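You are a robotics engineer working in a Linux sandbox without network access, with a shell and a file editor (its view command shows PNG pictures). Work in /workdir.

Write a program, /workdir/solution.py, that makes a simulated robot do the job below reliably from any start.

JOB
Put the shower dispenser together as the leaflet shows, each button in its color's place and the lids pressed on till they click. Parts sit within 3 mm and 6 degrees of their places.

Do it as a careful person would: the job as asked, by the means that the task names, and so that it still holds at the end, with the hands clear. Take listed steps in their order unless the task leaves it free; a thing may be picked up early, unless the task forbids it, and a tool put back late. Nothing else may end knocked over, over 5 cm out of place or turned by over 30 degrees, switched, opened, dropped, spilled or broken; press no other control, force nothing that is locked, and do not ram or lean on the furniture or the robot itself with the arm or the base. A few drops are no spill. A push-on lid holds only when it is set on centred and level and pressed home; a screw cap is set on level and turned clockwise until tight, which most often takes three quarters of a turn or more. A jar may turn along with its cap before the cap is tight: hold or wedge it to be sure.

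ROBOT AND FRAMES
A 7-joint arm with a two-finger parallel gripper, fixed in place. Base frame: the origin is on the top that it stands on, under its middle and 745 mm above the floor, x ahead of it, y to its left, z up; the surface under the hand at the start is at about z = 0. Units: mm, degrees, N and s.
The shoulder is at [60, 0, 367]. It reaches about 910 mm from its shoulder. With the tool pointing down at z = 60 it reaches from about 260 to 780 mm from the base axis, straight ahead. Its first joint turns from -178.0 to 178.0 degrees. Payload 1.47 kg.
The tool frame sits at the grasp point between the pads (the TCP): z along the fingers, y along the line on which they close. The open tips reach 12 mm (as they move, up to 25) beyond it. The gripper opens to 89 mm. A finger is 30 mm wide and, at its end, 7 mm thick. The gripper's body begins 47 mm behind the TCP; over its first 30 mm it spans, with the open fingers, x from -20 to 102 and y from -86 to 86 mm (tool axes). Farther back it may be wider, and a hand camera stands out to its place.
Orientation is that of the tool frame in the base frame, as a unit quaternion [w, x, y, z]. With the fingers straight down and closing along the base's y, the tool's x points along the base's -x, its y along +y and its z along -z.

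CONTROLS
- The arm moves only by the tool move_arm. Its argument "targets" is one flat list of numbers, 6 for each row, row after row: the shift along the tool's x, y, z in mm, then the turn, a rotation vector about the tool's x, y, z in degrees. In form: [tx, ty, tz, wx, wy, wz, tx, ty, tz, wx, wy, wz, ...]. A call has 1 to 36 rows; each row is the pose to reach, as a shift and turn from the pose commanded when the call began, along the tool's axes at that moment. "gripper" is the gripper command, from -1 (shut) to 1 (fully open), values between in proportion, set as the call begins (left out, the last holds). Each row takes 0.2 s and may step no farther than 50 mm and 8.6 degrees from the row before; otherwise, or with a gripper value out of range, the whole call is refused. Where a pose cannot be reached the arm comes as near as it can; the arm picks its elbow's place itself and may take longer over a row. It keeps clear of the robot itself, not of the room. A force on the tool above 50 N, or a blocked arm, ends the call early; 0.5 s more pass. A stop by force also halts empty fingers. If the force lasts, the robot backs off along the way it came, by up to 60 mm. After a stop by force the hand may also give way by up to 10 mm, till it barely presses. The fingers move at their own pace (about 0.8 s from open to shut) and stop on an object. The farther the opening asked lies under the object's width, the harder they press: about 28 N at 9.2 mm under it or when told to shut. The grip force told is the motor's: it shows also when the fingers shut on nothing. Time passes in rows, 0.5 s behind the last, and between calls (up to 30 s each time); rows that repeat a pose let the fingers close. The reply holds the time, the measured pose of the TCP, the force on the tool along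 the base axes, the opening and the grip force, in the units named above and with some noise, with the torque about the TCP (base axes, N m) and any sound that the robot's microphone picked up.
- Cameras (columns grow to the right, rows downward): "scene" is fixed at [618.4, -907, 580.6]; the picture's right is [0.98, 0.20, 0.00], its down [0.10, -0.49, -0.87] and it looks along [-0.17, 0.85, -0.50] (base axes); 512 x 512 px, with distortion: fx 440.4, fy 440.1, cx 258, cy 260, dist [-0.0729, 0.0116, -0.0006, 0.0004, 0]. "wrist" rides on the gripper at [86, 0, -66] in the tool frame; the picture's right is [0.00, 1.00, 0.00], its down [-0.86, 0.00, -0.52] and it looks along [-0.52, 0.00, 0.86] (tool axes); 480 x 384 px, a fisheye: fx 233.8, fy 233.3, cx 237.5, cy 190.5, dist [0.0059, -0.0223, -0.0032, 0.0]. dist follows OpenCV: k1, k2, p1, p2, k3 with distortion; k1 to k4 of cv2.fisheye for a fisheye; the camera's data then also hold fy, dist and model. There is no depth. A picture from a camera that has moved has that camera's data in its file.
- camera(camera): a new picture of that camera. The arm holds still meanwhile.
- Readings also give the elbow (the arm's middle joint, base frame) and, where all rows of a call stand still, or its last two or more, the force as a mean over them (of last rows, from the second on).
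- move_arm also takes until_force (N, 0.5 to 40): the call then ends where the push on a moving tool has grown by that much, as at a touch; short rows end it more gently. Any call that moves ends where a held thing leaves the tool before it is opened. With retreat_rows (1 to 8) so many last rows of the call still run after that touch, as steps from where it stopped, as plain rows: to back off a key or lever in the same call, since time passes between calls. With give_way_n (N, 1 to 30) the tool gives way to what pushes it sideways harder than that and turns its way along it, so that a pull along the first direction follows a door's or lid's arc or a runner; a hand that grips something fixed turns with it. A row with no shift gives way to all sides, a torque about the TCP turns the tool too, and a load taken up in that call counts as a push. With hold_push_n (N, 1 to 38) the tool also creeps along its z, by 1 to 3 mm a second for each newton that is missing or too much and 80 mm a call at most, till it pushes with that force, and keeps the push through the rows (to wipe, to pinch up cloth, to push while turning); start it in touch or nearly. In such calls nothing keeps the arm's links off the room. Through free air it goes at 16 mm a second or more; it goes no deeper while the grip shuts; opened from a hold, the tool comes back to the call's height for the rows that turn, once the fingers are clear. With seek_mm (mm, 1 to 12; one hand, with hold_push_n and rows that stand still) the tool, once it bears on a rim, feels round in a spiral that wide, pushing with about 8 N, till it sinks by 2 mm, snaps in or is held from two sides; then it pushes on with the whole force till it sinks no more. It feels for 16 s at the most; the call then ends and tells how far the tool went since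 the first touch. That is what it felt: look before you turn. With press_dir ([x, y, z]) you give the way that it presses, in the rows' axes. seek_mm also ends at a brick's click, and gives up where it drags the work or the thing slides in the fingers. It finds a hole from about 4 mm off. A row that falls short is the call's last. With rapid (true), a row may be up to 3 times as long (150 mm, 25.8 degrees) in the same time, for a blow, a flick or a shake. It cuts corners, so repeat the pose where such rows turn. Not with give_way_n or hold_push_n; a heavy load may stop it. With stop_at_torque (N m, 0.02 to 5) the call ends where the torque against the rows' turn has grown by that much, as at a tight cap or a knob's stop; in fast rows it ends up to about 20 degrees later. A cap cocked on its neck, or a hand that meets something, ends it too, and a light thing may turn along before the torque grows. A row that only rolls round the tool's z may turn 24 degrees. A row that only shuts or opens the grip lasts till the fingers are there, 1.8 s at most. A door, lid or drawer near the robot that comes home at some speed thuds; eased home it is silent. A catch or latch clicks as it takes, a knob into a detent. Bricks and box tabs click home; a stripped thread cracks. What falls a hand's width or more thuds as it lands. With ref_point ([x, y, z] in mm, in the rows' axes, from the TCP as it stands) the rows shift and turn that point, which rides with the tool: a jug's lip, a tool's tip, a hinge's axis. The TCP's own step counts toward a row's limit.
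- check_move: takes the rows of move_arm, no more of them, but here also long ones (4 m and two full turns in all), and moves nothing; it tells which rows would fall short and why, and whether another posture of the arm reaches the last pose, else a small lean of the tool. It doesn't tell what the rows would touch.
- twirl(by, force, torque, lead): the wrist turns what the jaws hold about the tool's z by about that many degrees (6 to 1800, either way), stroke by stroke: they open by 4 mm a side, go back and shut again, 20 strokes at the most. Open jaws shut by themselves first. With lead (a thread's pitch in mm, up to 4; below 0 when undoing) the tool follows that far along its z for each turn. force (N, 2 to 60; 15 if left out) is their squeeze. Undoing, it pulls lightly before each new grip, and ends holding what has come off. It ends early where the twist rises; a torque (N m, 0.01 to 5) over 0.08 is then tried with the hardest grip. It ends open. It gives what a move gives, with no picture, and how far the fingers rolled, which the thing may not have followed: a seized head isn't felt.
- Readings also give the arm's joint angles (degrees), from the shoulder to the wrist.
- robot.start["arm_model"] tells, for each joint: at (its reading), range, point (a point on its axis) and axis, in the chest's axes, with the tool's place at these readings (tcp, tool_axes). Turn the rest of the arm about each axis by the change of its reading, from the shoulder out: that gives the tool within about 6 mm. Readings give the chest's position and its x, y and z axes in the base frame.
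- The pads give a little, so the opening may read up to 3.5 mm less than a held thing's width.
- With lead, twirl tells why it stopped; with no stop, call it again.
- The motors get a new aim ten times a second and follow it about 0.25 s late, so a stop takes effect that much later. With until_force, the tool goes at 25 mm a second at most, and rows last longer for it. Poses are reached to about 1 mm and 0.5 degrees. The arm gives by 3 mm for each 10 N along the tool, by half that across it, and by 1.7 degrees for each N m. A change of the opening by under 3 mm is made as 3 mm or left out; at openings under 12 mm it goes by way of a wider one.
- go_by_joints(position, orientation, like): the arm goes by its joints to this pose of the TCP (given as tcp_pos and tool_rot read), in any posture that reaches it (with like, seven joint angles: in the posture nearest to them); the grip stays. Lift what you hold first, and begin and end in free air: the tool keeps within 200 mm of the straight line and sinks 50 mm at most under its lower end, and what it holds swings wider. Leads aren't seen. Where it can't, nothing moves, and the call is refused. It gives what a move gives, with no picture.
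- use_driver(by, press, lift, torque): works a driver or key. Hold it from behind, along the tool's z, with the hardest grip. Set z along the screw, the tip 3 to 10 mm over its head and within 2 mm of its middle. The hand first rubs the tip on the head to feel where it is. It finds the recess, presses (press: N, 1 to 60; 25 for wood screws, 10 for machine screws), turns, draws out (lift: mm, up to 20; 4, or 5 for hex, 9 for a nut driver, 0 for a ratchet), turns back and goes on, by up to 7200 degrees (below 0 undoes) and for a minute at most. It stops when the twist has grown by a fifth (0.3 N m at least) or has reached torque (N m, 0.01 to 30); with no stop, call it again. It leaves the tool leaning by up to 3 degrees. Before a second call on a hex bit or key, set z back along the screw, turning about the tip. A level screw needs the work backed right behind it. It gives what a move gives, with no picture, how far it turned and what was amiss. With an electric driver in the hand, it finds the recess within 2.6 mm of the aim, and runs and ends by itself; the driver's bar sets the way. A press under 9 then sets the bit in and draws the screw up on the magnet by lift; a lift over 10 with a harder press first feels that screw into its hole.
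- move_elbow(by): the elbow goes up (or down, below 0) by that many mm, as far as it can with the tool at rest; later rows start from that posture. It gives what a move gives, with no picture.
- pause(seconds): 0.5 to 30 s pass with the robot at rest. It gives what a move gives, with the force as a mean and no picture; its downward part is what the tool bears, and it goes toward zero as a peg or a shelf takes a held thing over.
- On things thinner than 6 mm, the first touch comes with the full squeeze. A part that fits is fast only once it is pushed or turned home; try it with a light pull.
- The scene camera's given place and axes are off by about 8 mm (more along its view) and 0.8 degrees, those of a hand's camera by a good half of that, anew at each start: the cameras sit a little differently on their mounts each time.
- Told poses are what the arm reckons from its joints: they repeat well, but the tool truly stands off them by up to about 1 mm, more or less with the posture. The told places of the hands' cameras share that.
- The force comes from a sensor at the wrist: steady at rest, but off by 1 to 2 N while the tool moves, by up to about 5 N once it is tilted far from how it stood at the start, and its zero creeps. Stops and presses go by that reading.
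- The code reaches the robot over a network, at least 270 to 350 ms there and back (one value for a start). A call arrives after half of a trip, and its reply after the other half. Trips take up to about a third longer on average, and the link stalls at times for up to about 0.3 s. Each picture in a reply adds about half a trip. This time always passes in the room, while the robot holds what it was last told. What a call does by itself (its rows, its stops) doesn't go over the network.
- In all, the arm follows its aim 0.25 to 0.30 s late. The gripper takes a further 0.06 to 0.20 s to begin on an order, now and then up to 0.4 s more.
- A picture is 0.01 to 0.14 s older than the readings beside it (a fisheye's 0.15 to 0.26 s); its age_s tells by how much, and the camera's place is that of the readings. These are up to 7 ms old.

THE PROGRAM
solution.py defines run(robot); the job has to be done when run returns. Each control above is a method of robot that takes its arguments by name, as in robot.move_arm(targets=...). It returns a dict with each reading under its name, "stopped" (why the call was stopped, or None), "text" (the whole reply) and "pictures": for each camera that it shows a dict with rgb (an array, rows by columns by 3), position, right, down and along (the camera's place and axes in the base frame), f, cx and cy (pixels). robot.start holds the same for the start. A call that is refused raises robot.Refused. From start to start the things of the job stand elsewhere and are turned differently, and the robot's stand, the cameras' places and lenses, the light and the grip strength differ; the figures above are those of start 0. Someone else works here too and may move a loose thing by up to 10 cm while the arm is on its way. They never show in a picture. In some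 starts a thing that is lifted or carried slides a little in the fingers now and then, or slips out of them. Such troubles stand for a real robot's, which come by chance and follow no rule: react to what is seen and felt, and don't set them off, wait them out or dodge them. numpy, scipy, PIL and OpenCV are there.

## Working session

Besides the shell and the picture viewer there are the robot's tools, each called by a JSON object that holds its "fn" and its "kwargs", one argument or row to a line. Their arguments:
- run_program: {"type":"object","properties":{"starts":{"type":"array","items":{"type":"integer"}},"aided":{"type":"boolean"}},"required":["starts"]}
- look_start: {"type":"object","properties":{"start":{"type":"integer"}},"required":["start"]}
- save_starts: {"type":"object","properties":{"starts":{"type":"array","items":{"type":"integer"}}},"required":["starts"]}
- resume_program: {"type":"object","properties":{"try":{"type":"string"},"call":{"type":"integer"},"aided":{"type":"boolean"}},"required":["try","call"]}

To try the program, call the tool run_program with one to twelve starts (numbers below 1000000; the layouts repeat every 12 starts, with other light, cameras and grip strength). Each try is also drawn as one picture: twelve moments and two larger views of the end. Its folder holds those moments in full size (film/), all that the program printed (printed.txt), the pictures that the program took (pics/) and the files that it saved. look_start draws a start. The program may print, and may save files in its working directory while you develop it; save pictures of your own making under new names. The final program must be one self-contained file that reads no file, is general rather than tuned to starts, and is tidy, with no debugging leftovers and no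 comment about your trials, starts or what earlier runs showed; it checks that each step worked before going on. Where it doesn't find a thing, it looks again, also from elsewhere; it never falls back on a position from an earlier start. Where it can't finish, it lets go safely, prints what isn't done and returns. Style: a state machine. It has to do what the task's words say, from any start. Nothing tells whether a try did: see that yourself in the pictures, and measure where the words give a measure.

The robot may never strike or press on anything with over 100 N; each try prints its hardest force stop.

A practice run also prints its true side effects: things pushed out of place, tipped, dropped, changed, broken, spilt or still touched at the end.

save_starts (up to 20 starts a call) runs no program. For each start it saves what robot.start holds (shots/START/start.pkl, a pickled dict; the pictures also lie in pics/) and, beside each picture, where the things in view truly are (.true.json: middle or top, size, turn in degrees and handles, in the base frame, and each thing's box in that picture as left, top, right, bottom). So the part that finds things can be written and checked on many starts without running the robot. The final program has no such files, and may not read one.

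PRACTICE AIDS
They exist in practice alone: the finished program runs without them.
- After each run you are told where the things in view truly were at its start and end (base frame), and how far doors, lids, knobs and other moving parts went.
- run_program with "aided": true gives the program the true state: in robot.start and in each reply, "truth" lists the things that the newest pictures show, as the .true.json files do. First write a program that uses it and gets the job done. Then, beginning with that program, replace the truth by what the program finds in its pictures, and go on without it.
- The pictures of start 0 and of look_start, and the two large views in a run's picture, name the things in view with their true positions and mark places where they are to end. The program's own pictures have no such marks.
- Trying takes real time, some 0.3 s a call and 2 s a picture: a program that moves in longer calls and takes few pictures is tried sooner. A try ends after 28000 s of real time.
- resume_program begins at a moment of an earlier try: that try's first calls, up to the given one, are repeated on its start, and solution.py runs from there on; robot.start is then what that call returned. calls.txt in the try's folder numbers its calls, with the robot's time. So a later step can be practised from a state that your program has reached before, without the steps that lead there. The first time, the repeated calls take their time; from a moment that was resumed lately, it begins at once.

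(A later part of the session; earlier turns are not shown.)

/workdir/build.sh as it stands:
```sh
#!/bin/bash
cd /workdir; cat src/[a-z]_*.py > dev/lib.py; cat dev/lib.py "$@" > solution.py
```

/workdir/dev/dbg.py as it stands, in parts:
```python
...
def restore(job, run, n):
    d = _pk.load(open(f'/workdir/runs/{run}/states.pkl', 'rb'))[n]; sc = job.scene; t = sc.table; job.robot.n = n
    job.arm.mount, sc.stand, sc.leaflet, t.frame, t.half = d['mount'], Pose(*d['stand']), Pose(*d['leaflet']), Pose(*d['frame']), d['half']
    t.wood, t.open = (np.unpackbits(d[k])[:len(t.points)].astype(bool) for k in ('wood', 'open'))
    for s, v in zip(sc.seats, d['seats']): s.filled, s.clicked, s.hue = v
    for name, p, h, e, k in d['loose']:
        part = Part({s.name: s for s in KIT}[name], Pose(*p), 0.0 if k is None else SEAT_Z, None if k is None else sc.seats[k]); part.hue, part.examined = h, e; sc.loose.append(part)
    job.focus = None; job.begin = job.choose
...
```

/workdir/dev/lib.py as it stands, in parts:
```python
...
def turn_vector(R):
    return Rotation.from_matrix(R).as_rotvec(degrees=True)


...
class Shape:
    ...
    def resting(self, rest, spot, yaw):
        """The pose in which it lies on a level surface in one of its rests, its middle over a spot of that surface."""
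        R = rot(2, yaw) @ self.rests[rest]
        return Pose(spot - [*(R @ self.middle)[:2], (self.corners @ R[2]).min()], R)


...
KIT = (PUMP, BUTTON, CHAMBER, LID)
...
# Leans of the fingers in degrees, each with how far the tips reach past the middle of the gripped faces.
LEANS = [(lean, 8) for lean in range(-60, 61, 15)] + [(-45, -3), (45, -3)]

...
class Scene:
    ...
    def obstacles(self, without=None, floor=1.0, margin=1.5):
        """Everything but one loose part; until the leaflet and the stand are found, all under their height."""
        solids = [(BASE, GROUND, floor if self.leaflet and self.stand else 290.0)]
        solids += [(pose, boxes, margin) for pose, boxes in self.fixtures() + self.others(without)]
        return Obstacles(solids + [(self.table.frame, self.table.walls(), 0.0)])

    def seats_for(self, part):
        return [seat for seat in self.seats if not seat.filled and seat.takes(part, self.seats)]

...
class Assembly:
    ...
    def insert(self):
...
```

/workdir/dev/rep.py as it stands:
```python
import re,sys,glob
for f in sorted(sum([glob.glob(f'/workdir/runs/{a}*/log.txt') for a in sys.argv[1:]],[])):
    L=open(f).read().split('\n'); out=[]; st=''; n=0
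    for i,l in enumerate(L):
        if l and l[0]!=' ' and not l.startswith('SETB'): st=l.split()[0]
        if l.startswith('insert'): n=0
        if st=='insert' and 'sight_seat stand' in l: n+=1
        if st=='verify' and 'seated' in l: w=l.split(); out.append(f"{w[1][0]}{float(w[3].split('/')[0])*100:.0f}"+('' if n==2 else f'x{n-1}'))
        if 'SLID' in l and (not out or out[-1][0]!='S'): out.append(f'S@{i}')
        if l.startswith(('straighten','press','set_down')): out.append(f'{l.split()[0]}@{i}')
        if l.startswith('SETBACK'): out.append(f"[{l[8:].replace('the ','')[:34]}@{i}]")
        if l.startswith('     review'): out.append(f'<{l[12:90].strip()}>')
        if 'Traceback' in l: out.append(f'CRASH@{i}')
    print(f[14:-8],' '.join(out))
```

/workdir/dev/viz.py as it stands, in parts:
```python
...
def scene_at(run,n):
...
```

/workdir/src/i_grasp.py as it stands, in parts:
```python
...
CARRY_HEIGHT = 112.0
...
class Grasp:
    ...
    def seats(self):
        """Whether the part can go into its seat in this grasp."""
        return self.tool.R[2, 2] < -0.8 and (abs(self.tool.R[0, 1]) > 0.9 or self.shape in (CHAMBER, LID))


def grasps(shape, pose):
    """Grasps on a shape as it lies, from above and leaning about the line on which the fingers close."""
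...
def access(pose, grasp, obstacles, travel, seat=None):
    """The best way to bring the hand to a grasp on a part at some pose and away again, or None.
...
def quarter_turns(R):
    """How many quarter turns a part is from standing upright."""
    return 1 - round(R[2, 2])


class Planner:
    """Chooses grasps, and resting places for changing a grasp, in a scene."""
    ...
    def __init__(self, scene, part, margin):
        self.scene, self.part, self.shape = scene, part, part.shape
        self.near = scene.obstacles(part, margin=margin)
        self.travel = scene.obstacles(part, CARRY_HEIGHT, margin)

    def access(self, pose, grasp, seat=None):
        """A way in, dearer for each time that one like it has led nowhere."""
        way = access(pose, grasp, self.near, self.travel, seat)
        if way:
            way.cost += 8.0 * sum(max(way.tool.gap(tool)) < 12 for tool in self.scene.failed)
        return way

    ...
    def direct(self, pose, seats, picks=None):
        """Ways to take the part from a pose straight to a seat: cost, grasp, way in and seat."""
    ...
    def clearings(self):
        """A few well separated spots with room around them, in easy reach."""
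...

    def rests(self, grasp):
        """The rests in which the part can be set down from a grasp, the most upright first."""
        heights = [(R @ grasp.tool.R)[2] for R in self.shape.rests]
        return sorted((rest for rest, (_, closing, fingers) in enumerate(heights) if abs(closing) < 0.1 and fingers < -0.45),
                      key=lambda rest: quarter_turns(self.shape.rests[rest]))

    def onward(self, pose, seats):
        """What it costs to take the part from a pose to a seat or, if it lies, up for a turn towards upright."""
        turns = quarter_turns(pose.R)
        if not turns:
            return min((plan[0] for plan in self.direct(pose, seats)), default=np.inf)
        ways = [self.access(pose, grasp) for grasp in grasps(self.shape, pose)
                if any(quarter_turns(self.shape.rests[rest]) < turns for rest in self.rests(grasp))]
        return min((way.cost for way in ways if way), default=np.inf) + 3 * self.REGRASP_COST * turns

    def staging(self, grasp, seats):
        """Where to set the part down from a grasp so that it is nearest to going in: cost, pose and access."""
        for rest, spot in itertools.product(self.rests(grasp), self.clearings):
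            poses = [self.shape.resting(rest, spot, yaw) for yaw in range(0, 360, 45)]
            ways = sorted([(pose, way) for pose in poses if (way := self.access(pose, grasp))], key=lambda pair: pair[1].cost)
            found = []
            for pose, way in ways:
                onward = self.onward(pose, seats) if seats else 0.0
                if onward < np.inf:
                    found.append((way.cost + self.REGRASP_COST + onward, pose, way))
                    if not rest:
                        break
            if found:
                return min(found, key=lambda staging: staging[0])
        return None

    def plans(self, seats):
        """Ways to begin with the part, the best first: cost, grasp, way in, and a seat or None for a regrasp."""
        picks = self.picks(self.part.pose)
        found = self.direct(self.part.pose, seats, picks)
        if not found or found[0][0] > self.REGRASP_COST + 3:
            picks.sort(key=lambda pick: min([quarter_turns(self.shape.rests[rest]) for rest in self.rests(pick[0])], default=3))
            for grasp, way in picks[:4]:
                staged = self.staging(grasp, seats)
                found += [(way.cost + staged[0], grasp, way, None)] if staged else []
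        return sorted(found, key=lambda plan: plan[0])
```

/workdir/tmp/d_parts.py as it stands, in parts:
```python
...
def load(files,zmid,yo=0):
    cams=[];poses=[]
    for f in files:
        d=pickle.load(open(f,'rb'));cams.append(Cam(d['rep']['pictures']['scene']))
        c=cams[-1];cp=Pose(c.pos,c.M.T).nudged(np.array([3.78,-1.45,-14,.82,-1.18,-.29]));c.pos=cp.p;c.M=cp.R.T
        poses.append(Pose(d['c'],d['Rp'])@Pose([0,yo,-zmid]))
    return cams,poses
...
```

```bash
cd /workdir && export OMP_NUM_THREADS=1 && python - <<'E'
import sys; sys.path.insert(0,'dev'); from sub import *
s=open('src/i_grasp.py').read(); i=s.index('    def rests(self, grasp):')
open('src/i_grasp.py','w').write(s[:i]+'''    def onward(self, pose, seats):
        """What it costs to get the part from a pose into a seat, by turns towards upright if it lies."""
        turns = quarter_turns(pose.R)
        if not turns:
            return min((plan[0] for plan in self.direct(pose, seats)), default=np.inf)
        return min((way.cost + staged[0] for grasp in grasps(self.shape, pose)
                    if (staged := self.staging(grasp, seats, turns)) and (way := self.access(pose, grasp))), default=np.inf)

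    def resting_place(self, grasp, rest, seats):
        """The best place to bring the part to one of its rests from a grasp: cost, pose and access; or None."""
        for spot in self.clearings:
            poses = [self.shape.resting(rest, spot, yaw) for yaw in range(0, 360, 45)]
            ways = sorted([(pose, way) for pose in poses if (way := self.access(pose, grasp))], key=lambda pair: pair[1].cost)
            places = ((way.cost + self.REGRASP_COST + (self.onward(pose, seats) if seats else 0), pose, way) for pose, way in ways)
            found = list(itertools.islice((place for place in places if place[0] < np.inf), 4 if rest else 1))
            if found:
                return min(found, key=lambda place: place[0])
        return None

    def staging(self, grasp, seats, turns=3):
        """The most upright resting place from a grasp, under so many quarter turns, that leads on to the seats."""
        for rest, R in sorted(enumerate(self.shape.rests), key=lambda pair: quarter_turns(pair[1])):
            _, closing, fingers = (R @ grasp.tool.R)[2]
            if quarter_turns(R) < turns and abs(closing) < 0.1 and fingers < -0.45:
                key = rest, len(seats), *np.round(grasp.tool.p / 2), *np.round(grasp.tool.R * 10).ravel()
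                if key not in self.places:
                    self.places[key] = self.resting_place(grasp, rest, seats)
                if self.places[key]:
                    return self.places[key]
        return None

    def plans(self, seats):
        """Ways to begin with the part, the best first: cost, grasp, way in, and a seat or None for a regrasp."""
        picks = self.picks(self.part.pose)
        found = self.direct(self.part.pose, seats, picks)
        for some, turns in ((picks, quarter_turns(self.part.pose.R)), (picks[:3], 3)):
            if not found or found[0][3] and found[0][0] > self.REGRASP_COST + 3:
                found += [(way.cost + staged[0], grasp, way, None) for grasp, way in some
                          if (staged := self.staging(grasp, seats, turns))]
        return sorted(found, key=lambda plan: plan[0])
''')
sub('i_grasp','''        self.travel = scene.obstacles(part, CARRY_HEIGHT, margin)
''','''        self.travel = scene.obstacles(part, CARRY_HEIGHT, margin)
        self.places = {}
''')
E
./build.sh dev/dbg.py; cat > dev/t41.py <<'E'
from viz import *
import sys
# every shape in every rest: does the plan chain reach a seat?
run=sys.argv[1]; St=pickle.load(open(f'/workdir/runs/{run}/states.pkl','rb')); n=sorted(St)[int(sys.argv[2])]
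rng=np.random.default_rng(int(sys.argv[3]))
for shape in KIT:
  for rest in range(1,len(shape.rests)):
    sc=scene_at(run,n)
    for s in sc.seats: s.filled=KIT.index(s.shape)<KIT.index(shape)
    part=[p for p in sc.loose if p.shape is shape][0]
    sc.loose=[p for p in sc.loose if KIT.index(p.shape)>=KIT.index(shape)]
    spot=Planner(sc,part,1.5).clearings[rng.integers(2)]+[*rng.uniform(-40,40,2),0]
    part.pose=shape.resting(rest,spot,rng.uniform(0,360)); out=[]
    for k in range(7):
        pl=Planner(sc,part,1.5); seats=sc.seats_for(part); t=time.time(); P=pl.plans(seats)
        if not P: out.append('NONE'); break
        c,g,w,s=P[0]; out.append(f'[{quarter_turns(part.pose.R)} c{c:.0f} {time.time()-t:.0f}s lean{np.degrees(np.arccos(-w.tool.R[2,2])):.0f}]')
        if s: out.append('seat'); break
        pl=Planner(sc,part,1.5); st=pl.staging(g,seats)
        if not st: out.append('NOSTAGE'); break
        part.pose=st[1]; sc.failed.append(st[2].tool); out.append(f'>{np.degrees(np.arccos(-st[2].tool.R[2,2])):.0f}')
    print(shape.name,turn_vector(shape.rests[rest]).round(),*out,flush=True)
E
(python dev/t41.py 029_start26 0 0 > tmp/o1.txt 2>&1 &); timeout 570 python dev/t41.py 029_start46 0 1 > tmp/o2.txt 2>&1; cat tmp/o1.txt tmp/o2.txt
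```

```text
pump [-90.   0.   0.] [1 c20 1s lean60] >30 [0 c2 1s lean0] seat
pump [ 0. 90.  0.] [1 c28 4s lean0] >0 [1 c19 1s lean60] >30 [0 c2 1s lean0] seat
pump [  0. -90.   0.] [1 c22 1s lean60] >30 [0 c3 1s lean15] seat
pump [163.   0.   0.] [2 c41 7s lean0] >45 [2 c30 4s lean30] >32 [1 c20 1s lean60] >30 [0 c2 1s lean0] seat
pump [-152.   -0.   -0.] [2 c30 3s lean30] >32 [1 c20 1s lean60] >30 [0 c2 1s lean0] seat
pump [  0. 152.   0.] [2 c31 5s lean45] >17 [1 c19 1s lean60] >30 [0 c2 1s lean0] seat
pump [  -0. -152.   -0.] [2 c34 5s lean30] >32 [1 c20 1s lean60] >30 [0 c3 1s lean15] seat
button [90.  0.  0.] NONE
button [-90.   0.   0.] NONE
button [ 0. 90.  0.] [1 c25 2s lean0] >0 [1 c18 1s lean45] >45 [0 c2 1s lean0] seat
button [  0. -90.   0.] [1 c18 1s lean45] >45 [0 c2 1s lean0] seat
button [180.   0.   0.] [2 c34 3s lean45] >45 [1 c17 1s lean45] >45 [0 c2 1s lean0] seat
chamber [90.  0.  0.] [1 c22 8s lean0] >0 [1 c14 9s lean60] seat
chamber [ 0. 90.  0.] [1 c9 0s lean60] seat
chamber [  0. -90.   0.] [1 c10 0s lean60] seat
chamber [180.   0.   0.] [2 c28 19s lean45] >45 [1 c14 5s lean45] >45 [0 c0 1s lean0] seat
chamber [-100.   -0.   -0.] [1 c17 4s lean45] >55 [0 c0 1s lean0] seat
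lid [90.  0.  0.] [1 c26 3s lean0] >0 [1 c18 2s lean45] >45 [0 c2 1s lean0] seat
lid [180.   0.   0.] [2 c34 3s lean60] >30 [1 c18 2s lean45] >45 [0 c2 1s lean0] seat
pump [-90.   0.   0.] [1 c22 1s lean60] >30 [0 c4 1s lean0] seat
pump [ 0. 90.  0.] [1 c20 1s lean60] >30 [0 c4 1s lean15] seat
pump [  0. -90.   0.] [1 c21 1s lean60] >30 [0 c4 1s lean15] seat
pump [163.   0.   0.] [2 c39 3s lean45] >62 [1 c22 1s lean60] >30 [0 c4 1s lean0] seat
pump [-152.   -0.   -0.] [2 c33 5s lean30] >32 [1 c22 1s lean60] >30 [0 c4 1s lean0] seat
pump [  0. 152.   0.] [2 c33 6s lean30] >32 [1 c21 1s lean60] >30 [0 c4 1s lean15] seat
pump [  -0. -152.   -0.] [2 c36 5s lean30] >32 [1 c21 1s lean60] >30 [0 c4 1s lean15] seat
button [90.  0.  0.] NONE
button [-90.   0.   0.] [1 c18 3s lean60] seat
button [ 0. 90.  0.] [1 c23 1s lean45] >45 [0 c6 1s lean0] seat
button [  0. -90.   0.] [1 c21 1s lean45] >45 [0 c6 1s lean0] seat
button [180.   0.   0.] [2 c36 5s lean45] >45 [1 c21 2s lean45] >45 [0 c6 1s lean0] seat
chamber [90.  0.  0.] [1 c17 6s lean45] >45 [0 c3 1s lean15] seat
chamber [ 0. 90.  0.] [1 c15 12s lean60] seat
chamber [  0. -90.   0.] [1 c9 0s lean60] seat
chamber [180.   0.   0.] [2 c31 54s lean45] >45 [1 c12 11s lean60] seat
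chamber [-100.   -0.   -0.] [1 c19 5s lean45] >55 [0 c3 1s lean15] seat
lid [90.  0.  0.] [1 c23 2s lean45] >45 [0 c6 2s lean0] seat
lid [180.   0.   0.] [2 c38 3s lean45] >45 [1 c22 2s lean45] >45 [0 c6 2s lean0] seat
```

```bash
cd /workdir && export OMP_NUM_THREADS=1 && python - <<'E'
import sys; sys.path.insert(0,'dev'); from sub import *
sub('i_grasp','[(-45, -3), (45, -3)]','[(-45, -3), (45, -3), (-60, 2), (60, 2)]')
E
./build.sh dev/dbg.py; sed -i 's/^for shape in KIT:/for shape in [SHAPES[k] for k in sys.argv[4:]] or KIT:/' dev/t41.py
(python dev/t41.py 029_start26 0 0 button button pump > tmp/o1.txt 2>&1 &); timeout 570 python dev/t41.py 029_start46 0 1 button button lid > tmp/o2.txt 2>&1; sleep 20; cat tmp/o1.txt tmp/o2.txt
```

```text
button [90.  0.  0.] [1 c29 3s lean0] >0 [1 c19 1s lean60] >30 [0 c2 1s lean15] seat
button [-90.   0.   0.] [1 c29 3s lean0] >0 [1 c13 4s lean60] seat
button [ 0. 90.  0.] [1 c26 4s lean15] >15 [1 c18 2s lean45] >45 [0 c2 1s lean0] seat
button [  0. -90.   0.] [1 c25 4s lean0] >0 [1 c17 2s lean45] >45 [0 c2 1s lean0] seat
button [180.   0.   0.] [2 c34 4s lean60] >30 [1 c18 2s lean45] >45 [0 c2 1s lean0] seat
button [90.  0.  0.] [1 c29 3s lean0] >0 [1 c19 1s lean60] >30 [0 c2 1s lean15] seat
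button [-90.   0.   0.] [1 c29 4s lean0] >0 [1 c13 4s lean60] seat
button [ 0. 90.  0.] [1 c18 2s lean45] >45 [0 c2 1s lean0] seat
button [  0. -90.   0.] [1 c17 1s lean45] >45 [0 c2 1s lean0] seat
button [180.   0.   0.] [2 c34 4s lean45] >45 [1 c18 2s lean45] >45 [0 c2 1s lean0] seat
pump [-90.   0.   0.] [1 c19 2s lean60] >30 [0 c2 1s lean0] seat
pump [ 0. 90.  0.] [1 c19 2s lean60] >30 [0 c2 1s lean0] seat
pump [  0. -90.   0.] [1 c28 6s lean0] >0 [1 c19 2s lean60] >30 [0 c3 1s lean15] seat
button [90.  0.  0.] [1 c21 2s lean60] >30 [0 c5 1s lean15] seat
button [-90.   0.   0.] [1 c32 4s lean15] >15 [1 c16 5s lean60] seat
button [ 0. 90.  0.] [1 c19 3s lean45] >45 [0 c4 1s lean15] seat
button [  0. -90.   0.] [1 c20 3s lean45] >45 [0 c4 1s lean15] seat
button [180.   0.   0.] [2 c35 11s lean45] >45 [1 c20 3s lean60] >30 [0 c5 1s lean15] seat
button [90.  0.  0.] [1 c32 5s lean15] >15 [1 c21 2s lean60] >30 [0 c5 1s lean15] seat
button [-90.   0.   0.] [1 c21 5s lean60] seat
button [ 0. 90.  0.] [1 c21 3s lean60] >30 [0 c5 1s lean15] seat
button [  0. -90.   0.] [1 c23 3s lean45] >45 [0 c6 1s lean0] seat
button [180.   0.   0.] [2 c35 11s lean45] >45 [1 c20 3s lean60] >30 [0 c5 1s lean15] seat
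lid [90.  0.  0.] [1 c21 4s lean45] >45 [0 c6 2s lean0] seat
lid [180.   0.   0.] [2 c41 8s lean30] >60 [1 c22 2s lean45] >45 [0 c6 2s lean0] seat
```

```bash
cd /workdir && python dev/rep.py 029 | cut -c1-900
```

```text
029_start23 p78 p80 [no pump was found within reach@181] [stand could not be seen from close@197] <xx.......... []> [no pump was found within reach@238] <xx.......... []> [no pump was found within reach@280] <xx.......... []> [no pump was found within reach@321] [stand could not be seen from close@349] [stand could not be seen from close@364] <xx.......... []> [no pump was found within reach@396] <xx.......... []> [no pump was found within reach@438] [stand could not be seen from close@471]
029_start25 [pump is not where it was seen@56] <............ []> S@119 p80 p68 set_down@222 [pump slipped out of fingers@257] <.xx......... []> set_down@318 p64 <xxx......... []> S@432 b71 b93x6 b78 <xxxxxx...... []> c82 c82 S@824 c82x2 <xxxxxxxxx... []> l73 l90 S@1050 l87 <xxxxxxxxxxxx []>
029_start26 p72 p83 p69 <xxx......... []> b82 [arm cannot get down to button this@327] [there is no way to put button anyw@345] set_down@355 [button slipped out of fingers@382] [button is not where it was seen@412] [button slipped out of fingers@451] <xxx.x....... []> set_down@506 set_down@535 set_down@566 set_down@595 set_down@624 set_down@653 set_down@682 set_down@713 set_down@744 set_down@773 set_down@804 set_down@835 set_down@864 set_down@895 set_down@926 set_down@957 set_down@988 set_down@1017 set_down@1046 set_down@1075 set_down@1104 set_down@1133 set_down@1162 set_down@1191 set_down@1220 set_down@1249 set_down@1278 [button slipped out of fingers@1280] set_down@1318 set_down@1347 set_down@1378 set_down@1409 set_down@1440 set_down@1471 set_down@1500 set_down@1531 set_down@1560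 set_down@1591 set_down@1622 set_down@1651 set_down@1680 set_down@1711 set_down@1742 set_down@1771 [button s
029_start27 [pump is not where it was seen@63] <............ []> p75 p80 set_down@258 p79 <xxx......... []> b92 b90 b74 <xxxxxx...... []> c75 c65 S@704 c76 <xxxxxxxxx... []> l86 l75 set_down@900 l87 <xxxxxxxxxxxx []>
029_start35 p63 p83 [no pump was found within reach@176] <xx.......... []> [there is no way to place of right @262] [there is no way to put pump anywhe@265] [there is no way to put pump anywhe@268] [there is no way to put pump anywhe@271] [there is no way to put pump anywhe@274] [there is no way to put pump anywhe@277] [there is no way to put pump anywhe@280] [there is no way to put pump anywhe@283] [there is no way to put pump anywhe@286] [there is no way to put pump anywhe@289]
029_start46 p79x3 p74 p76 <xxx......... []> b80 set_down@349 b80 [no button was found within reach@424] <xxxxx....... []> set_down@501 b78 <xxxxxx...... []> c74 c80 c84 <xxxxxxxxx... []> l78 l72 set_down@926 S@971 l60 <xxxxxxxxxxxx []> press@1014 l87 <xxxxxxxxxxxx []>
```

{"fn": "run_program", "kwargs": {
  "starts": [23,35,26,46,47,37],
  "aided": true
}}

```text
start 23: the program ran to its end; ended at 1252 s after 675 calls; force stops 0; side effects: none; picture: runs/030_start23/film.png
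truly, at the start (base frame, mm): dispenser stand middle [34.0, 496.0, 61.0], turned -38.0 degrees; orange button middle [-138.0, 309.0, 15.0], turned -15.0 degrees; soap chamber middle [38.0, 701.0, 45.0], turned -120.0 degrees; pump middle [-64.0, 252.0, 21.0], turned 167.0 degrees; purple button middle [-96.0, 419.0, 15.0], turned -33.0 degrees; soap chamber middle [448.0, 493.0, 45.0], turned -79.0 degrees; pump middle [-28.0, 363.0, 21.0], turned -121.0 degrees; green button middle [-262.0, 166.0, 15.0], turned -151.0 degrees; soap chamber middle [427.0, 604.0, 45.0], turned -102.0 degrees; chamber lid middle [243.0, 398.0, 11.0], turned -90.0 degrees; chamber lid middle [154.0, 640.0, 11.0], turned -84.0 degrees; chamber lid middle [241.0, 722.0, 11.0], turned -25.0 degrees
truly, at the end (base frame, mm): dispenser stand middle [34.0, 496.0, 61.0], turned -38.0 degrees; pump middle [95.0, 447.0, 71.0], turned -37.0 degrees; orange button middle [-49.0, 516.0, 72.0], turned -38.0 degrees; soap chamber middle [45.0, 510.0, 129.0], turned -37.0 degrees; pump middle [33.0, 494.0, 71.0], turned -37.0 degrees; purple button middle [13.0, 468.0, 72.0], turned -37.0 degrees; soap chamber middle [106.0, 462.0, 129.0], turned -37.0 degrees; pump middle [-29.0, 542.0, 71.0], turned -38.0 degrees; green button middle [74.0, 420.0, 72.0], turned -37.0 degrees; soap chamber middle [-17.0, 557.0, 129.0], turned -37.0 degrees; chamber lid middle [103.0, 458.0, 178.0], turned -37.0 degrees; chamber lid middle [42.0, 506.0, 178.0], turned 53.0 degrees; chamber lid middle [-20.0, 553.0, 178.0], turned 143.0 degrees
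Setback: the pump is not where it was seen.
Setback: the chamber slipped out of the fingers.
The dispenser is put together.

start 35: the program ran to its end; ended at 1137 s after 639 calls; force stops 0; side effects: none; picture: runs/030_start35/film.png
truly, at the start (base frame, mm): dispenser stand middle [34.0, 496.0, 61.0], turned -38.0 degrees; pump middle [-197.0, 21.0, 21.0], turned 151.0 degrees; orange button middle [-138.0, 309.0, 15.0], turned -15.0 degrees; soap chamber middle [38.0, 701.0, 45.0], turned -120.0 degrees; pump middle [-64.0, 252.0, 21.0], turned 167.0 degrees; purple button middle [-96.0, 419.0, 15.0], turned -33.0 degrees; soap chamber middle [448.0, 493.0, 45.0], turned -79.0 degrees; pump middle [-28.0, 363.0, 21.0], turned -121.0 degrees; green button middle [-262.0, 166.0, 15.0], turned -151.0 degrees; soap chamber middle [427.0, 604.0, 45.0], turned -102.0 degrees; chamber lid middle [243.0, 398.0, 11.0], turned -90.0 degrees; chamber lid middle [154.0, 640.0, 11.0], turned -84.0 degrees; chamber lid middle [241.0, 722.0, 11.0], turned -25.0 degrees
truly, at the end (base frame, mm): dispenser stand middle [34.0, 496.0, 61.0], turned -38.0 degrees; pump middle [95.0, 447.0, 71.0], turned -38.0 degrees; orange button middle [-49.0, 516.0, 72.0], turned -37.0 degrees; soap chamber middle [45.0, 510.0, 129.0], turned -37.0 degrees; pump middle [33.0, 495.0, 71.0], turned -38.0 degrees; purple button middle [13.0, 468.0, 72.0], turned -38.0 degrees; soap chamber middle [106.0, 462.0, 129.0], turned -37.0 degrees; pump middle [-29.0, 542.0, 71.0], turned -37.0 degrees; green button middle [74.0, 420.0, 72.0], turned -38.0 degrees; soap chamber middle [-17.0, 557.0, 129.0], turned -38.0 degrees; chamber lid middle [103.0, 458.0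, 178.0], turned -37.0 degrees; chamber lid middle [42.0, 506.0, 178.0], turned 53.0 degrees; chamber lid middle [-20.0, 553.0, 178.0], turned -128.0 degrees
The dispenser is put together.

start 26: the program ran to its end; ended at 1148 s after 667 calls; force stops 0; side effects: none; picture: runs/030_start26/film.png
truly, at the start (base frame, mm): dispenser stand middle [289.0, -389.0, 61.0], turned -173.0 degrees; pump middle [76.0, -215.0, 21.0], turned -52.0 degrees; orange button middle [252.0, 33.0, 15.0], turned -93.0 degrees; soap chamber middle [332.0, -539.0, 45.0], turned -173.0 degrees; pump middle [221.0, -256.0, 21.0], turned 120.0 degrees; purple button middle [112.0, -365.0, 15.0], turned 88.0 degrees; soap chamber middle [383.0, -640.0, 45.0], turned -178.0 degrees; pump middle [203.0, -136.0, 21.0], turned 10.0 degrees; green button middle [183.0, -4.0, 15.0], turned -87.0 degrees; soap chamber middle [279.0, -767.0, 45.0], turned -27.0 degrees; chamber lid middle [-6.0, -394.0, 11.0], turned 164.0 degrees; chamber lid middle [216.0, -532.0, 11.0], turned -80.0 degrees; chamber lid middle [199.0, -691.0, 11.0], turned -3.0 degrees
truly, at the end (base frame, mm): dispenser stand middle [289.0, -389.0, 61.0], turned -173.0 degrees; pump middle [212.0, -397.0, 71.0], turned -173.0 degrees; orange button middle [362.0, -345.0, 72.0], turned -173.0 degrees; soap chamber middle [369.0, -397.0, 129.0], turned -173.0 degrees; pump middle [367.0, -378.0, 71.0], turned -173.0 degrees; purple button middle [285.0, -354.0, 72.0], turned -173.0 degrees; soap chamber middle [214.0, -415.0, 129.0], turned -173.0 degrees; pump middle [289.0, -388.0, 71.0], turned -173.0 degrees; green button middle [208.0, -363.0, 72.0], turned -173.0 degrees; soap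 chamber middle [292.0, -406.0, 129.0], turned -173.0 degrees; chamber lid middle [291.0, -402.0, 178.0], turned -173.0 degrees; chamber lid middle [369.0, -392.0, 178.0], turned 97.0 degrees; chamber lid middle [213.0, -410.0, 178.0], turned -83.0 degrees; leaflet middle [442.0, -2.0, 133.0], turned -93.0 degrees
Setback: the button slipped out of the fingers.
Setback: the arm cannot get down to the button this way.
The dispenser is put together.

start 46: the program ran to its end; ended at 1210 s after 663 calls; force stops 0; side effects: none; picture: runs/030_start46/film.png
truly, at the start (base frame, mm): dispenser stand middle [284.0, 245.0, 61.0], turned 2.0 degrees; pump middle [-112.0, 392.0, 21.0], turned -119.0 degrees; soap chamber middle [285.0, 408.0, 45.0], turned 151.0 degrees; pump middle [172.0, 373.0, 21.0], turned 155.0 degrees; purple button middle [340.0, 106.0, 15.0], turned 118.0 degrees; soap chamber middle [497.0, 280.0, 45.0], turned -154.0 degrees; pump middle [32.0, 295.0, 21.0], turned 55.0 degrees; soap chamber middle [583.0, 251.0, 45.0], turned 10.0 degrees; chamber lid middle [551.0, 460.0, 11.0], turned -75.0 degrees; chamber lid middle [736.0, 289.0, 11.0], turned 155.0 degrees; chamber lid middle [449.0, 447.0, 11.0], turned 108.0 degrees
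truly, at the end (base frame, mm): dispenser stand middle [284.0, 246.0, 61.0], turned 2.0 degrees; pump middle [206.0, 242.0, 71.0], turned 2.0 degrees; orange button middle [207.0, 208.0, 72.0], turned 2.0 degrees; soap chamber middle [362.0, 264.0, 129.0], turned 2.0 degrees; pump middle [362.0, 246.0, 71.0], turned 2.0 degrees; purple button middle [285.0, 211.0, 72.0], turned 1.0 degrees; soap chamber middle [284.0, 263.0, 129.0], turned 2.0 degrees; pump middle [284.0, 244.0, 71.0], turned 1.0 degrees; green button middle [364.0, 212.0, 72.0], turned 2.0 degrees; soap chamber middle [206.0, 261.0, 129.0], turned 2.0 degrees; chamber lid middle [284.0, 258.0, 178.0], turned -89.0 degrees; chamber lid middle [206.0, 256.0, 178.0], turned -88.0 degrees; chamber lid middle [362.0, 259.0, 178.0], turned 92.0 degrees
The dispenser is put together.

start 47: the program ran to its end; ended at 1135 s after 620 calls; force stops 0; side effects: none; picture: runs/030_start47/film.png
truly, at the start (base frame, mm): dispenser stand middle [34.0, 496.0, 61.0], turned -38.0 degrees; orange button middle [-138.0, 309.0, 15.0], turned -15.0 degrees; soap chamber middle [38.0, 701.0, 45.0], turned -120.0 degrees; pump middle [-64.0, 252.0, 21.0], turned 167.0 degrees; purple button middle [-96.0, 419.0, 15.0], turned -33.0 degrees; soap chamber middle [448.0, 493.0, 45.0], turned -79.0 degrees; pump middle [-28.0, 363.0, 21.0], turned -121.0 degrees; green button middle [-262.0, 166.0, 15.0], turned -151.0 degrees; soap chamber middle [427.0, 604.0, 45.0], turned -102.0 degrees; chamber lid middle [243.0, 398.0, 11.0], turned -90.0 degrees; chamber lid middle [154.0, 640.0, 11.0], turned -84.0 degrees; chamber lid middle [241.0, 722.0, 11.0], turned -25.0 degrees
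truly, at the end (base frame, mm): dispenser stand middle [34.0, 496.0, 61.0], turned -38.0 degrees; pump middle [95.0, 447.0, 71.0], turned -37.0 degrees; orange button middle [-49.0, 516.0, 72.0], turned -37.0 degrees; soap chamber middle [44.0, 510.0, 129.0], turned -38.0 degrees; pump middle [33.0, 495.0, 71.0], turned -38.0 degrees; purple button middle [12.0, 468.0, 72.0], turned -38.0 degrees; soap chamber middle [107.0, 462.0, 129.0], turned -37.0 degrees; pump middle [-29.0, 542.0, 71.0], turned -37.0 degrees; green button middle [75.0, 421.0, 72.0], turned -37.0 degrees; soap chamber middle [-17.0, 557.0, 129.0], turned -38.0 degrees; chamber lid middle [104.0, 458.0, 178.0], turned -37.0 degrees; chamber lid middle [41.0, 506.0, 178.0], turned 53.0 degrees; chamber lid middle [-20.0, 553.0, 178.0], turned 143.0 degrees
The dispenser is put together.

start 37: the program ran to its end; ended at 2367 s after 1024 calls; force stops 0; side effects: none; picture: runs/030_start37/film.png
truly, at the start (base frame, mm): dispenser stand middle [351.0, 242.0, 61.0], turned 3.0 degrees; pump middle [376.0, 81.0, 21.0], turned 63.0 degrees; soap chamber middle [502.0, 438.0, 45.0], turned -139.0 degrees; pump middle [275.0, 375.0, 21.0], turned 68.0 degrees; purple button middle [-44.0, 391.0, 15.0], turned 151.0 degrees; soap chamber middle [716.0, 312.0, 45.0], turned -109.0 degrees; pump middle [91.0, 237.0, 21.0], turned 63.0 degrees; green button middle [38.0, 381.0, 15.0], turned -24.0 degrees; soap chamber middle [829.0, 157.0, 45.0], turned -127.0 degrees; chamber lid middle [572.0, 342.0, 11.0], turned -37.0 degrees; chamber lid middle [390.0, 410.0, 11.0], turned -142.0 degrees; chamber lid middle [494.0, 88.0, 11.0], turned -162.0 degrees
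truly, at the end (base frame, mm): dispenser stand middle [351.0, 242.0, 61.0], turned 3.0 degrees; pump middle [350.0, 196.0, 53.0], turned -23.0 degrees; orange button middle [274.0, 203.0, 72.0], turned 3.0 degrees; soap chamber middle [502.0, 438.0, 45.0], turned -139.0 degrees; pump middle [429.0, 245.0, 71.0], turned 3.0 degrees; purple button middle [350.0, 194.0, 20.0], turned -23.0 degrees; soap chamber middle [716.0, 312.0, 45.0], turned -109.0 degrees; pump middle [273.0, 236.0, 71.0], turned 3.0 degrees; green button middle [431.0, 212.0, 72.0], turned 3.0 degrees; soap chamber middle [829.0, 157.0, 45.0], turned -127.0 degrees; chamber lid middle [572.0, 342.0, 11.0], turned -37.0 degrees; chamber lid middle [390.0, 410.0, 11.0], turned -142.0 degrees; chamber lid middle [494.0, 88.0, 11.0], turned -162.0 degrees; leaflet middle [59.0, 541.0, 133.0], turned 2.0 degrees
Setback: the pump is not where it was seen.
Setback: the middle button stopped 20 mm short of its seat.
Setback: the middle button stopped 19 mm short of its seat.
Setback: the stand is not where it was seen.
Setback: the middle button does not show in its place.
Setback: no pump was found within reach.
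Setback: no pump was found within reach.
Setback: no pump was found within reach.
Setback: no pump was found within reach.
Setback: no pump was found within reach.
Setback: no pump was found within reach.
Not done: middle pump, middle button, left chamber, middle chamber, right chamber, left lid, middle lid, right lid.
```

```bash
cd /workdir && python dev/rep.py 030 | cut -c1-700; grep -n "SETBACK" runs/030_start37/log.txt
```

```text
030_start23 p76 p80 [pump is not where it was seen@169] S@225 p87 <xxx......... []> b89 b95 b87 <xxxxxx...... []> c75 c81 [chamber slipped out of fingers@607] set_down@643 set_down@674 c82 <xxxxxxxxx... []> l90 l90 set_down@902 l91 <xxxxxxxxxxxx []>
030_start26 p58 p82 S@180 p78x3 <xxx......... []> [button slipped out of fingers@285] <xxx......... []> b91 [arm cannot get down to button this@396] set_down@421 S@451 b87 b90 <xxxxxx...... []> c72 c83 c88 <xxxxxxxxx... []> l89 l78 S@919 l81 <xxxxxxxxxxxx []>
030_start35 p69 p80 p64 <xxx......... []> b82 b95x6 S@455 b87 <xxxxxx...... []> c79 c75 c75 <xxxxxxxxx... []> l88 l90 set_down@837 l87 <xxxxxxxxxxxx []>
030_start37 p72 [pump is not where it was seen@122] <..x......... []> p73 set_down@239 p69x3 <xxx......... []> b76 b92x6 [middle button stopped 20 mm short @644] set_down@650 <xxxx.x...... []> [middle button stopped 19 mm short @823] set_down@829 <xxxx.x...... []> [stand is not where it was seen@901] set_down@907 <xxxx.x...... []> S@971 b24 [middle button does not show in its@996] <x.xx.x...... []> <x.xx.x...... []> [no pump was found within reach@1099] <x.xx.x...... []> [no pump was found within reach@1174] <x.xx.x...... []> [no pump was found within reach@1250] <x.xx.x...... []> [no pump was found within reach@1318] <x.xx.x...... []> [no pump was found within reach@1388] <x.xx.x......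 []> 
030_start46 p73 p72 p77 <xxx......... []> b76 set_down@308 b87x2 set_down@432 b65 <xxxxxx...... []> c71 c82 c83 <xxxxxxxxx... []> S@746 l73x2 l76 set_down@869 l71 <xxxxxxxxxxxx []>
030_start47 p53 p59 p67 <xxx......... []> b80 b94 b82 <xxxxxx...... []> c63 c67 c72 <xxxxxxxxx... []> l86 l88 set_down@801 l88 <xxxxxxxxxxxx []>
123:SETBACK the pump is not where it was seen
645:SETBACK the middle button stopped 20 mm short of its seat
824:SETBACK the middle button stopped 19 mm short of its seat
902:SETBACK the stand is not where it was seen
997:SETBACK the middle button does not show in its place
1100:SETBACK no pump was found within reach
1175:SETBACK no pump was found within reach
1251:SETBACK no pump was found within reach
1319:SETBACK no pump was found within reach
1389:SETBACK no pump was found within reach
1462:SETBACK no pump was found within reach
```

```bash
cd /workdir && sed -n 1,32p runs/030_start37/log.txt | cut -c1-150 | grep -v go_by; sed -n 255,400p runs/030_start37/log.txt | grep -E "agree|held|^[a-z]|review" | cut -c1-150
```

```text
   #1 2s move_arm {'gripper': 1.0} -> [463.3 263.8 360.5] F[ 0.1 -0.1 -0.2] w88.7 
survey t=2  
   #3 look 0 ['look_from', 'overview']
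   #5 look 1 ['look_from', 'overview']
   #8 look 2 ['look_from', 'overview']
   #10 look 3 ['look_from', 'overview']
   #19 look 4 ['look_from', 'overview']
   #29 look 5 ['look_from', 'overview']
pick t=356 pump left pump
     locate pump agree 0.88/104 at [340.1  -4.7   0.4] rot [0. 0.] yaw 0.1
     locate pump agree 0.70/112 at [340.6  -5.1   0.7] rot [0. 0.] yaw 0.1
carry t=368 pump left pump
     trial pump agree 0.81/100 at [341.6  26.6 121.3] rot [ 0.5 -0. ] yaw 0.4
     held  [-3.5 -0.2 33.9] [-15.4   0.   -0.2]
insert t=372 pump left pump
     trial pump agree 0.85/100 at [272.1 249.6 140.1] rot [ 0.1 -0.2] yaw 2.9
     held  [-3.6 -0.3 33.9] [-15.5   0.1  -0.2]
     sight_seat stand agree 0.76/210 at [349.9 241.9  -0.3] rot [0. 0.] yaw 2.7
     trial pump agree 0.79/100 at [271.2 251.5  68. ] rot [ 0.  -0.3] yaw 2.9
     held  [-3.5 -0.3 33.9] [-15.4   0.1  -0.2]
     sight_seat stand agree 0.66/162 at [350.3 241.6  -0. ] rot [0. 0.] yaw 2.8
     trial pump agree 0.83/100 at [271.7 250.5  68.5] rot [0.1 0.4] yaw 2.9
     held  [-3.5 -0.3 33.9] [-15.4   0.1  -0.2]
     sight_seat stand agree 0.73/153 at [350.1 241.9  -0. ] rot [0. 0.] yaw 2.9
     trial pump agree 0.82/100 at [271.3 250.4  67.6] rot [0.4 0. ] yaw 2.9
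     held  [-3.5 -0.4 33.9] [-15.4   0.2  -0.2]
     sight_seat stand agree 0.71/158 at [349.8 242.2   0. ] rot [0. 0.] yaw 2.8
verify t=422 pump left pump
     seated pump agree 0.69/101 at [271.5 249.3  51. ] rot [-0.2  0.1] yaw 3.0
inspect t=422 pump left pump
     refit_stand stand agree 0.76/660 at [349.6 242.2   0. ] rot [0. 0.] yaw 3.0
     seated pump agree 0.79/348 at [427.4 259.   50.8] rot [ 0.1 -0. ] yaw 3.3
     seated pump agree 0.71/454 at [348.6 254.5  51. ] rot [-0.2  0.2] yaw 3.2
     seated pump agree 0.73/411 at [270.6 249.6  51.5] rot [ 0.2 -0.2] yaw 3.2
     review xxx......... []
choose t=429 pump left pump
examine t=429 button left pump
choose t=439 button left pump
pick t=444 button right button
     locate button agree 0.78/57 at [ 38.9 380.    0.1] rot [-0.  0.] yaw -23.4
     locate button agree 0.86/85 at [ 38.6 380.    0.2] rot [-0.1  0. ] yaw -23.3
carry t=457 button right button
     trial button agree 0.90/41 at [ 51.3 409.1 120.6] rot [0.3 0.1] yaw -23.4
     held  [-3.9 -0.1 31. ] [-15.3   0.2  -0.1]
insert t=466 button right button
     trial button agree 0.88/42 at [430.1 212.2 134.6] rot [-0.6  0.1] yaw 3.2
     held  [-4.3 -0.  31.3] [-14.8   0.1  -0. ]
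     sight_seat stand agree 0.55/116 at [349.8 241.9   0.1] rot [0. 0.] yaw 3.3
     trial button agree 0.81/42 at [428.7 210.4  91.7] rot [-1.2  0. ] yaw 2.4
     held  [-3.9  0.  31.5] [-13.3  -0.    0. ]
     sight_seat stand agree 0.41/44 at [350.6 242.    0.1] rot [0. 0.] yaw 3.0
verify t=496 button right button
     seated button agree 0.76/85 at [429.7 211.3  57.3] rot [0.7 0.2] yaw 2.8
choose t=496 button right button
examine t=496 button right button
choose t=508 button right button
```

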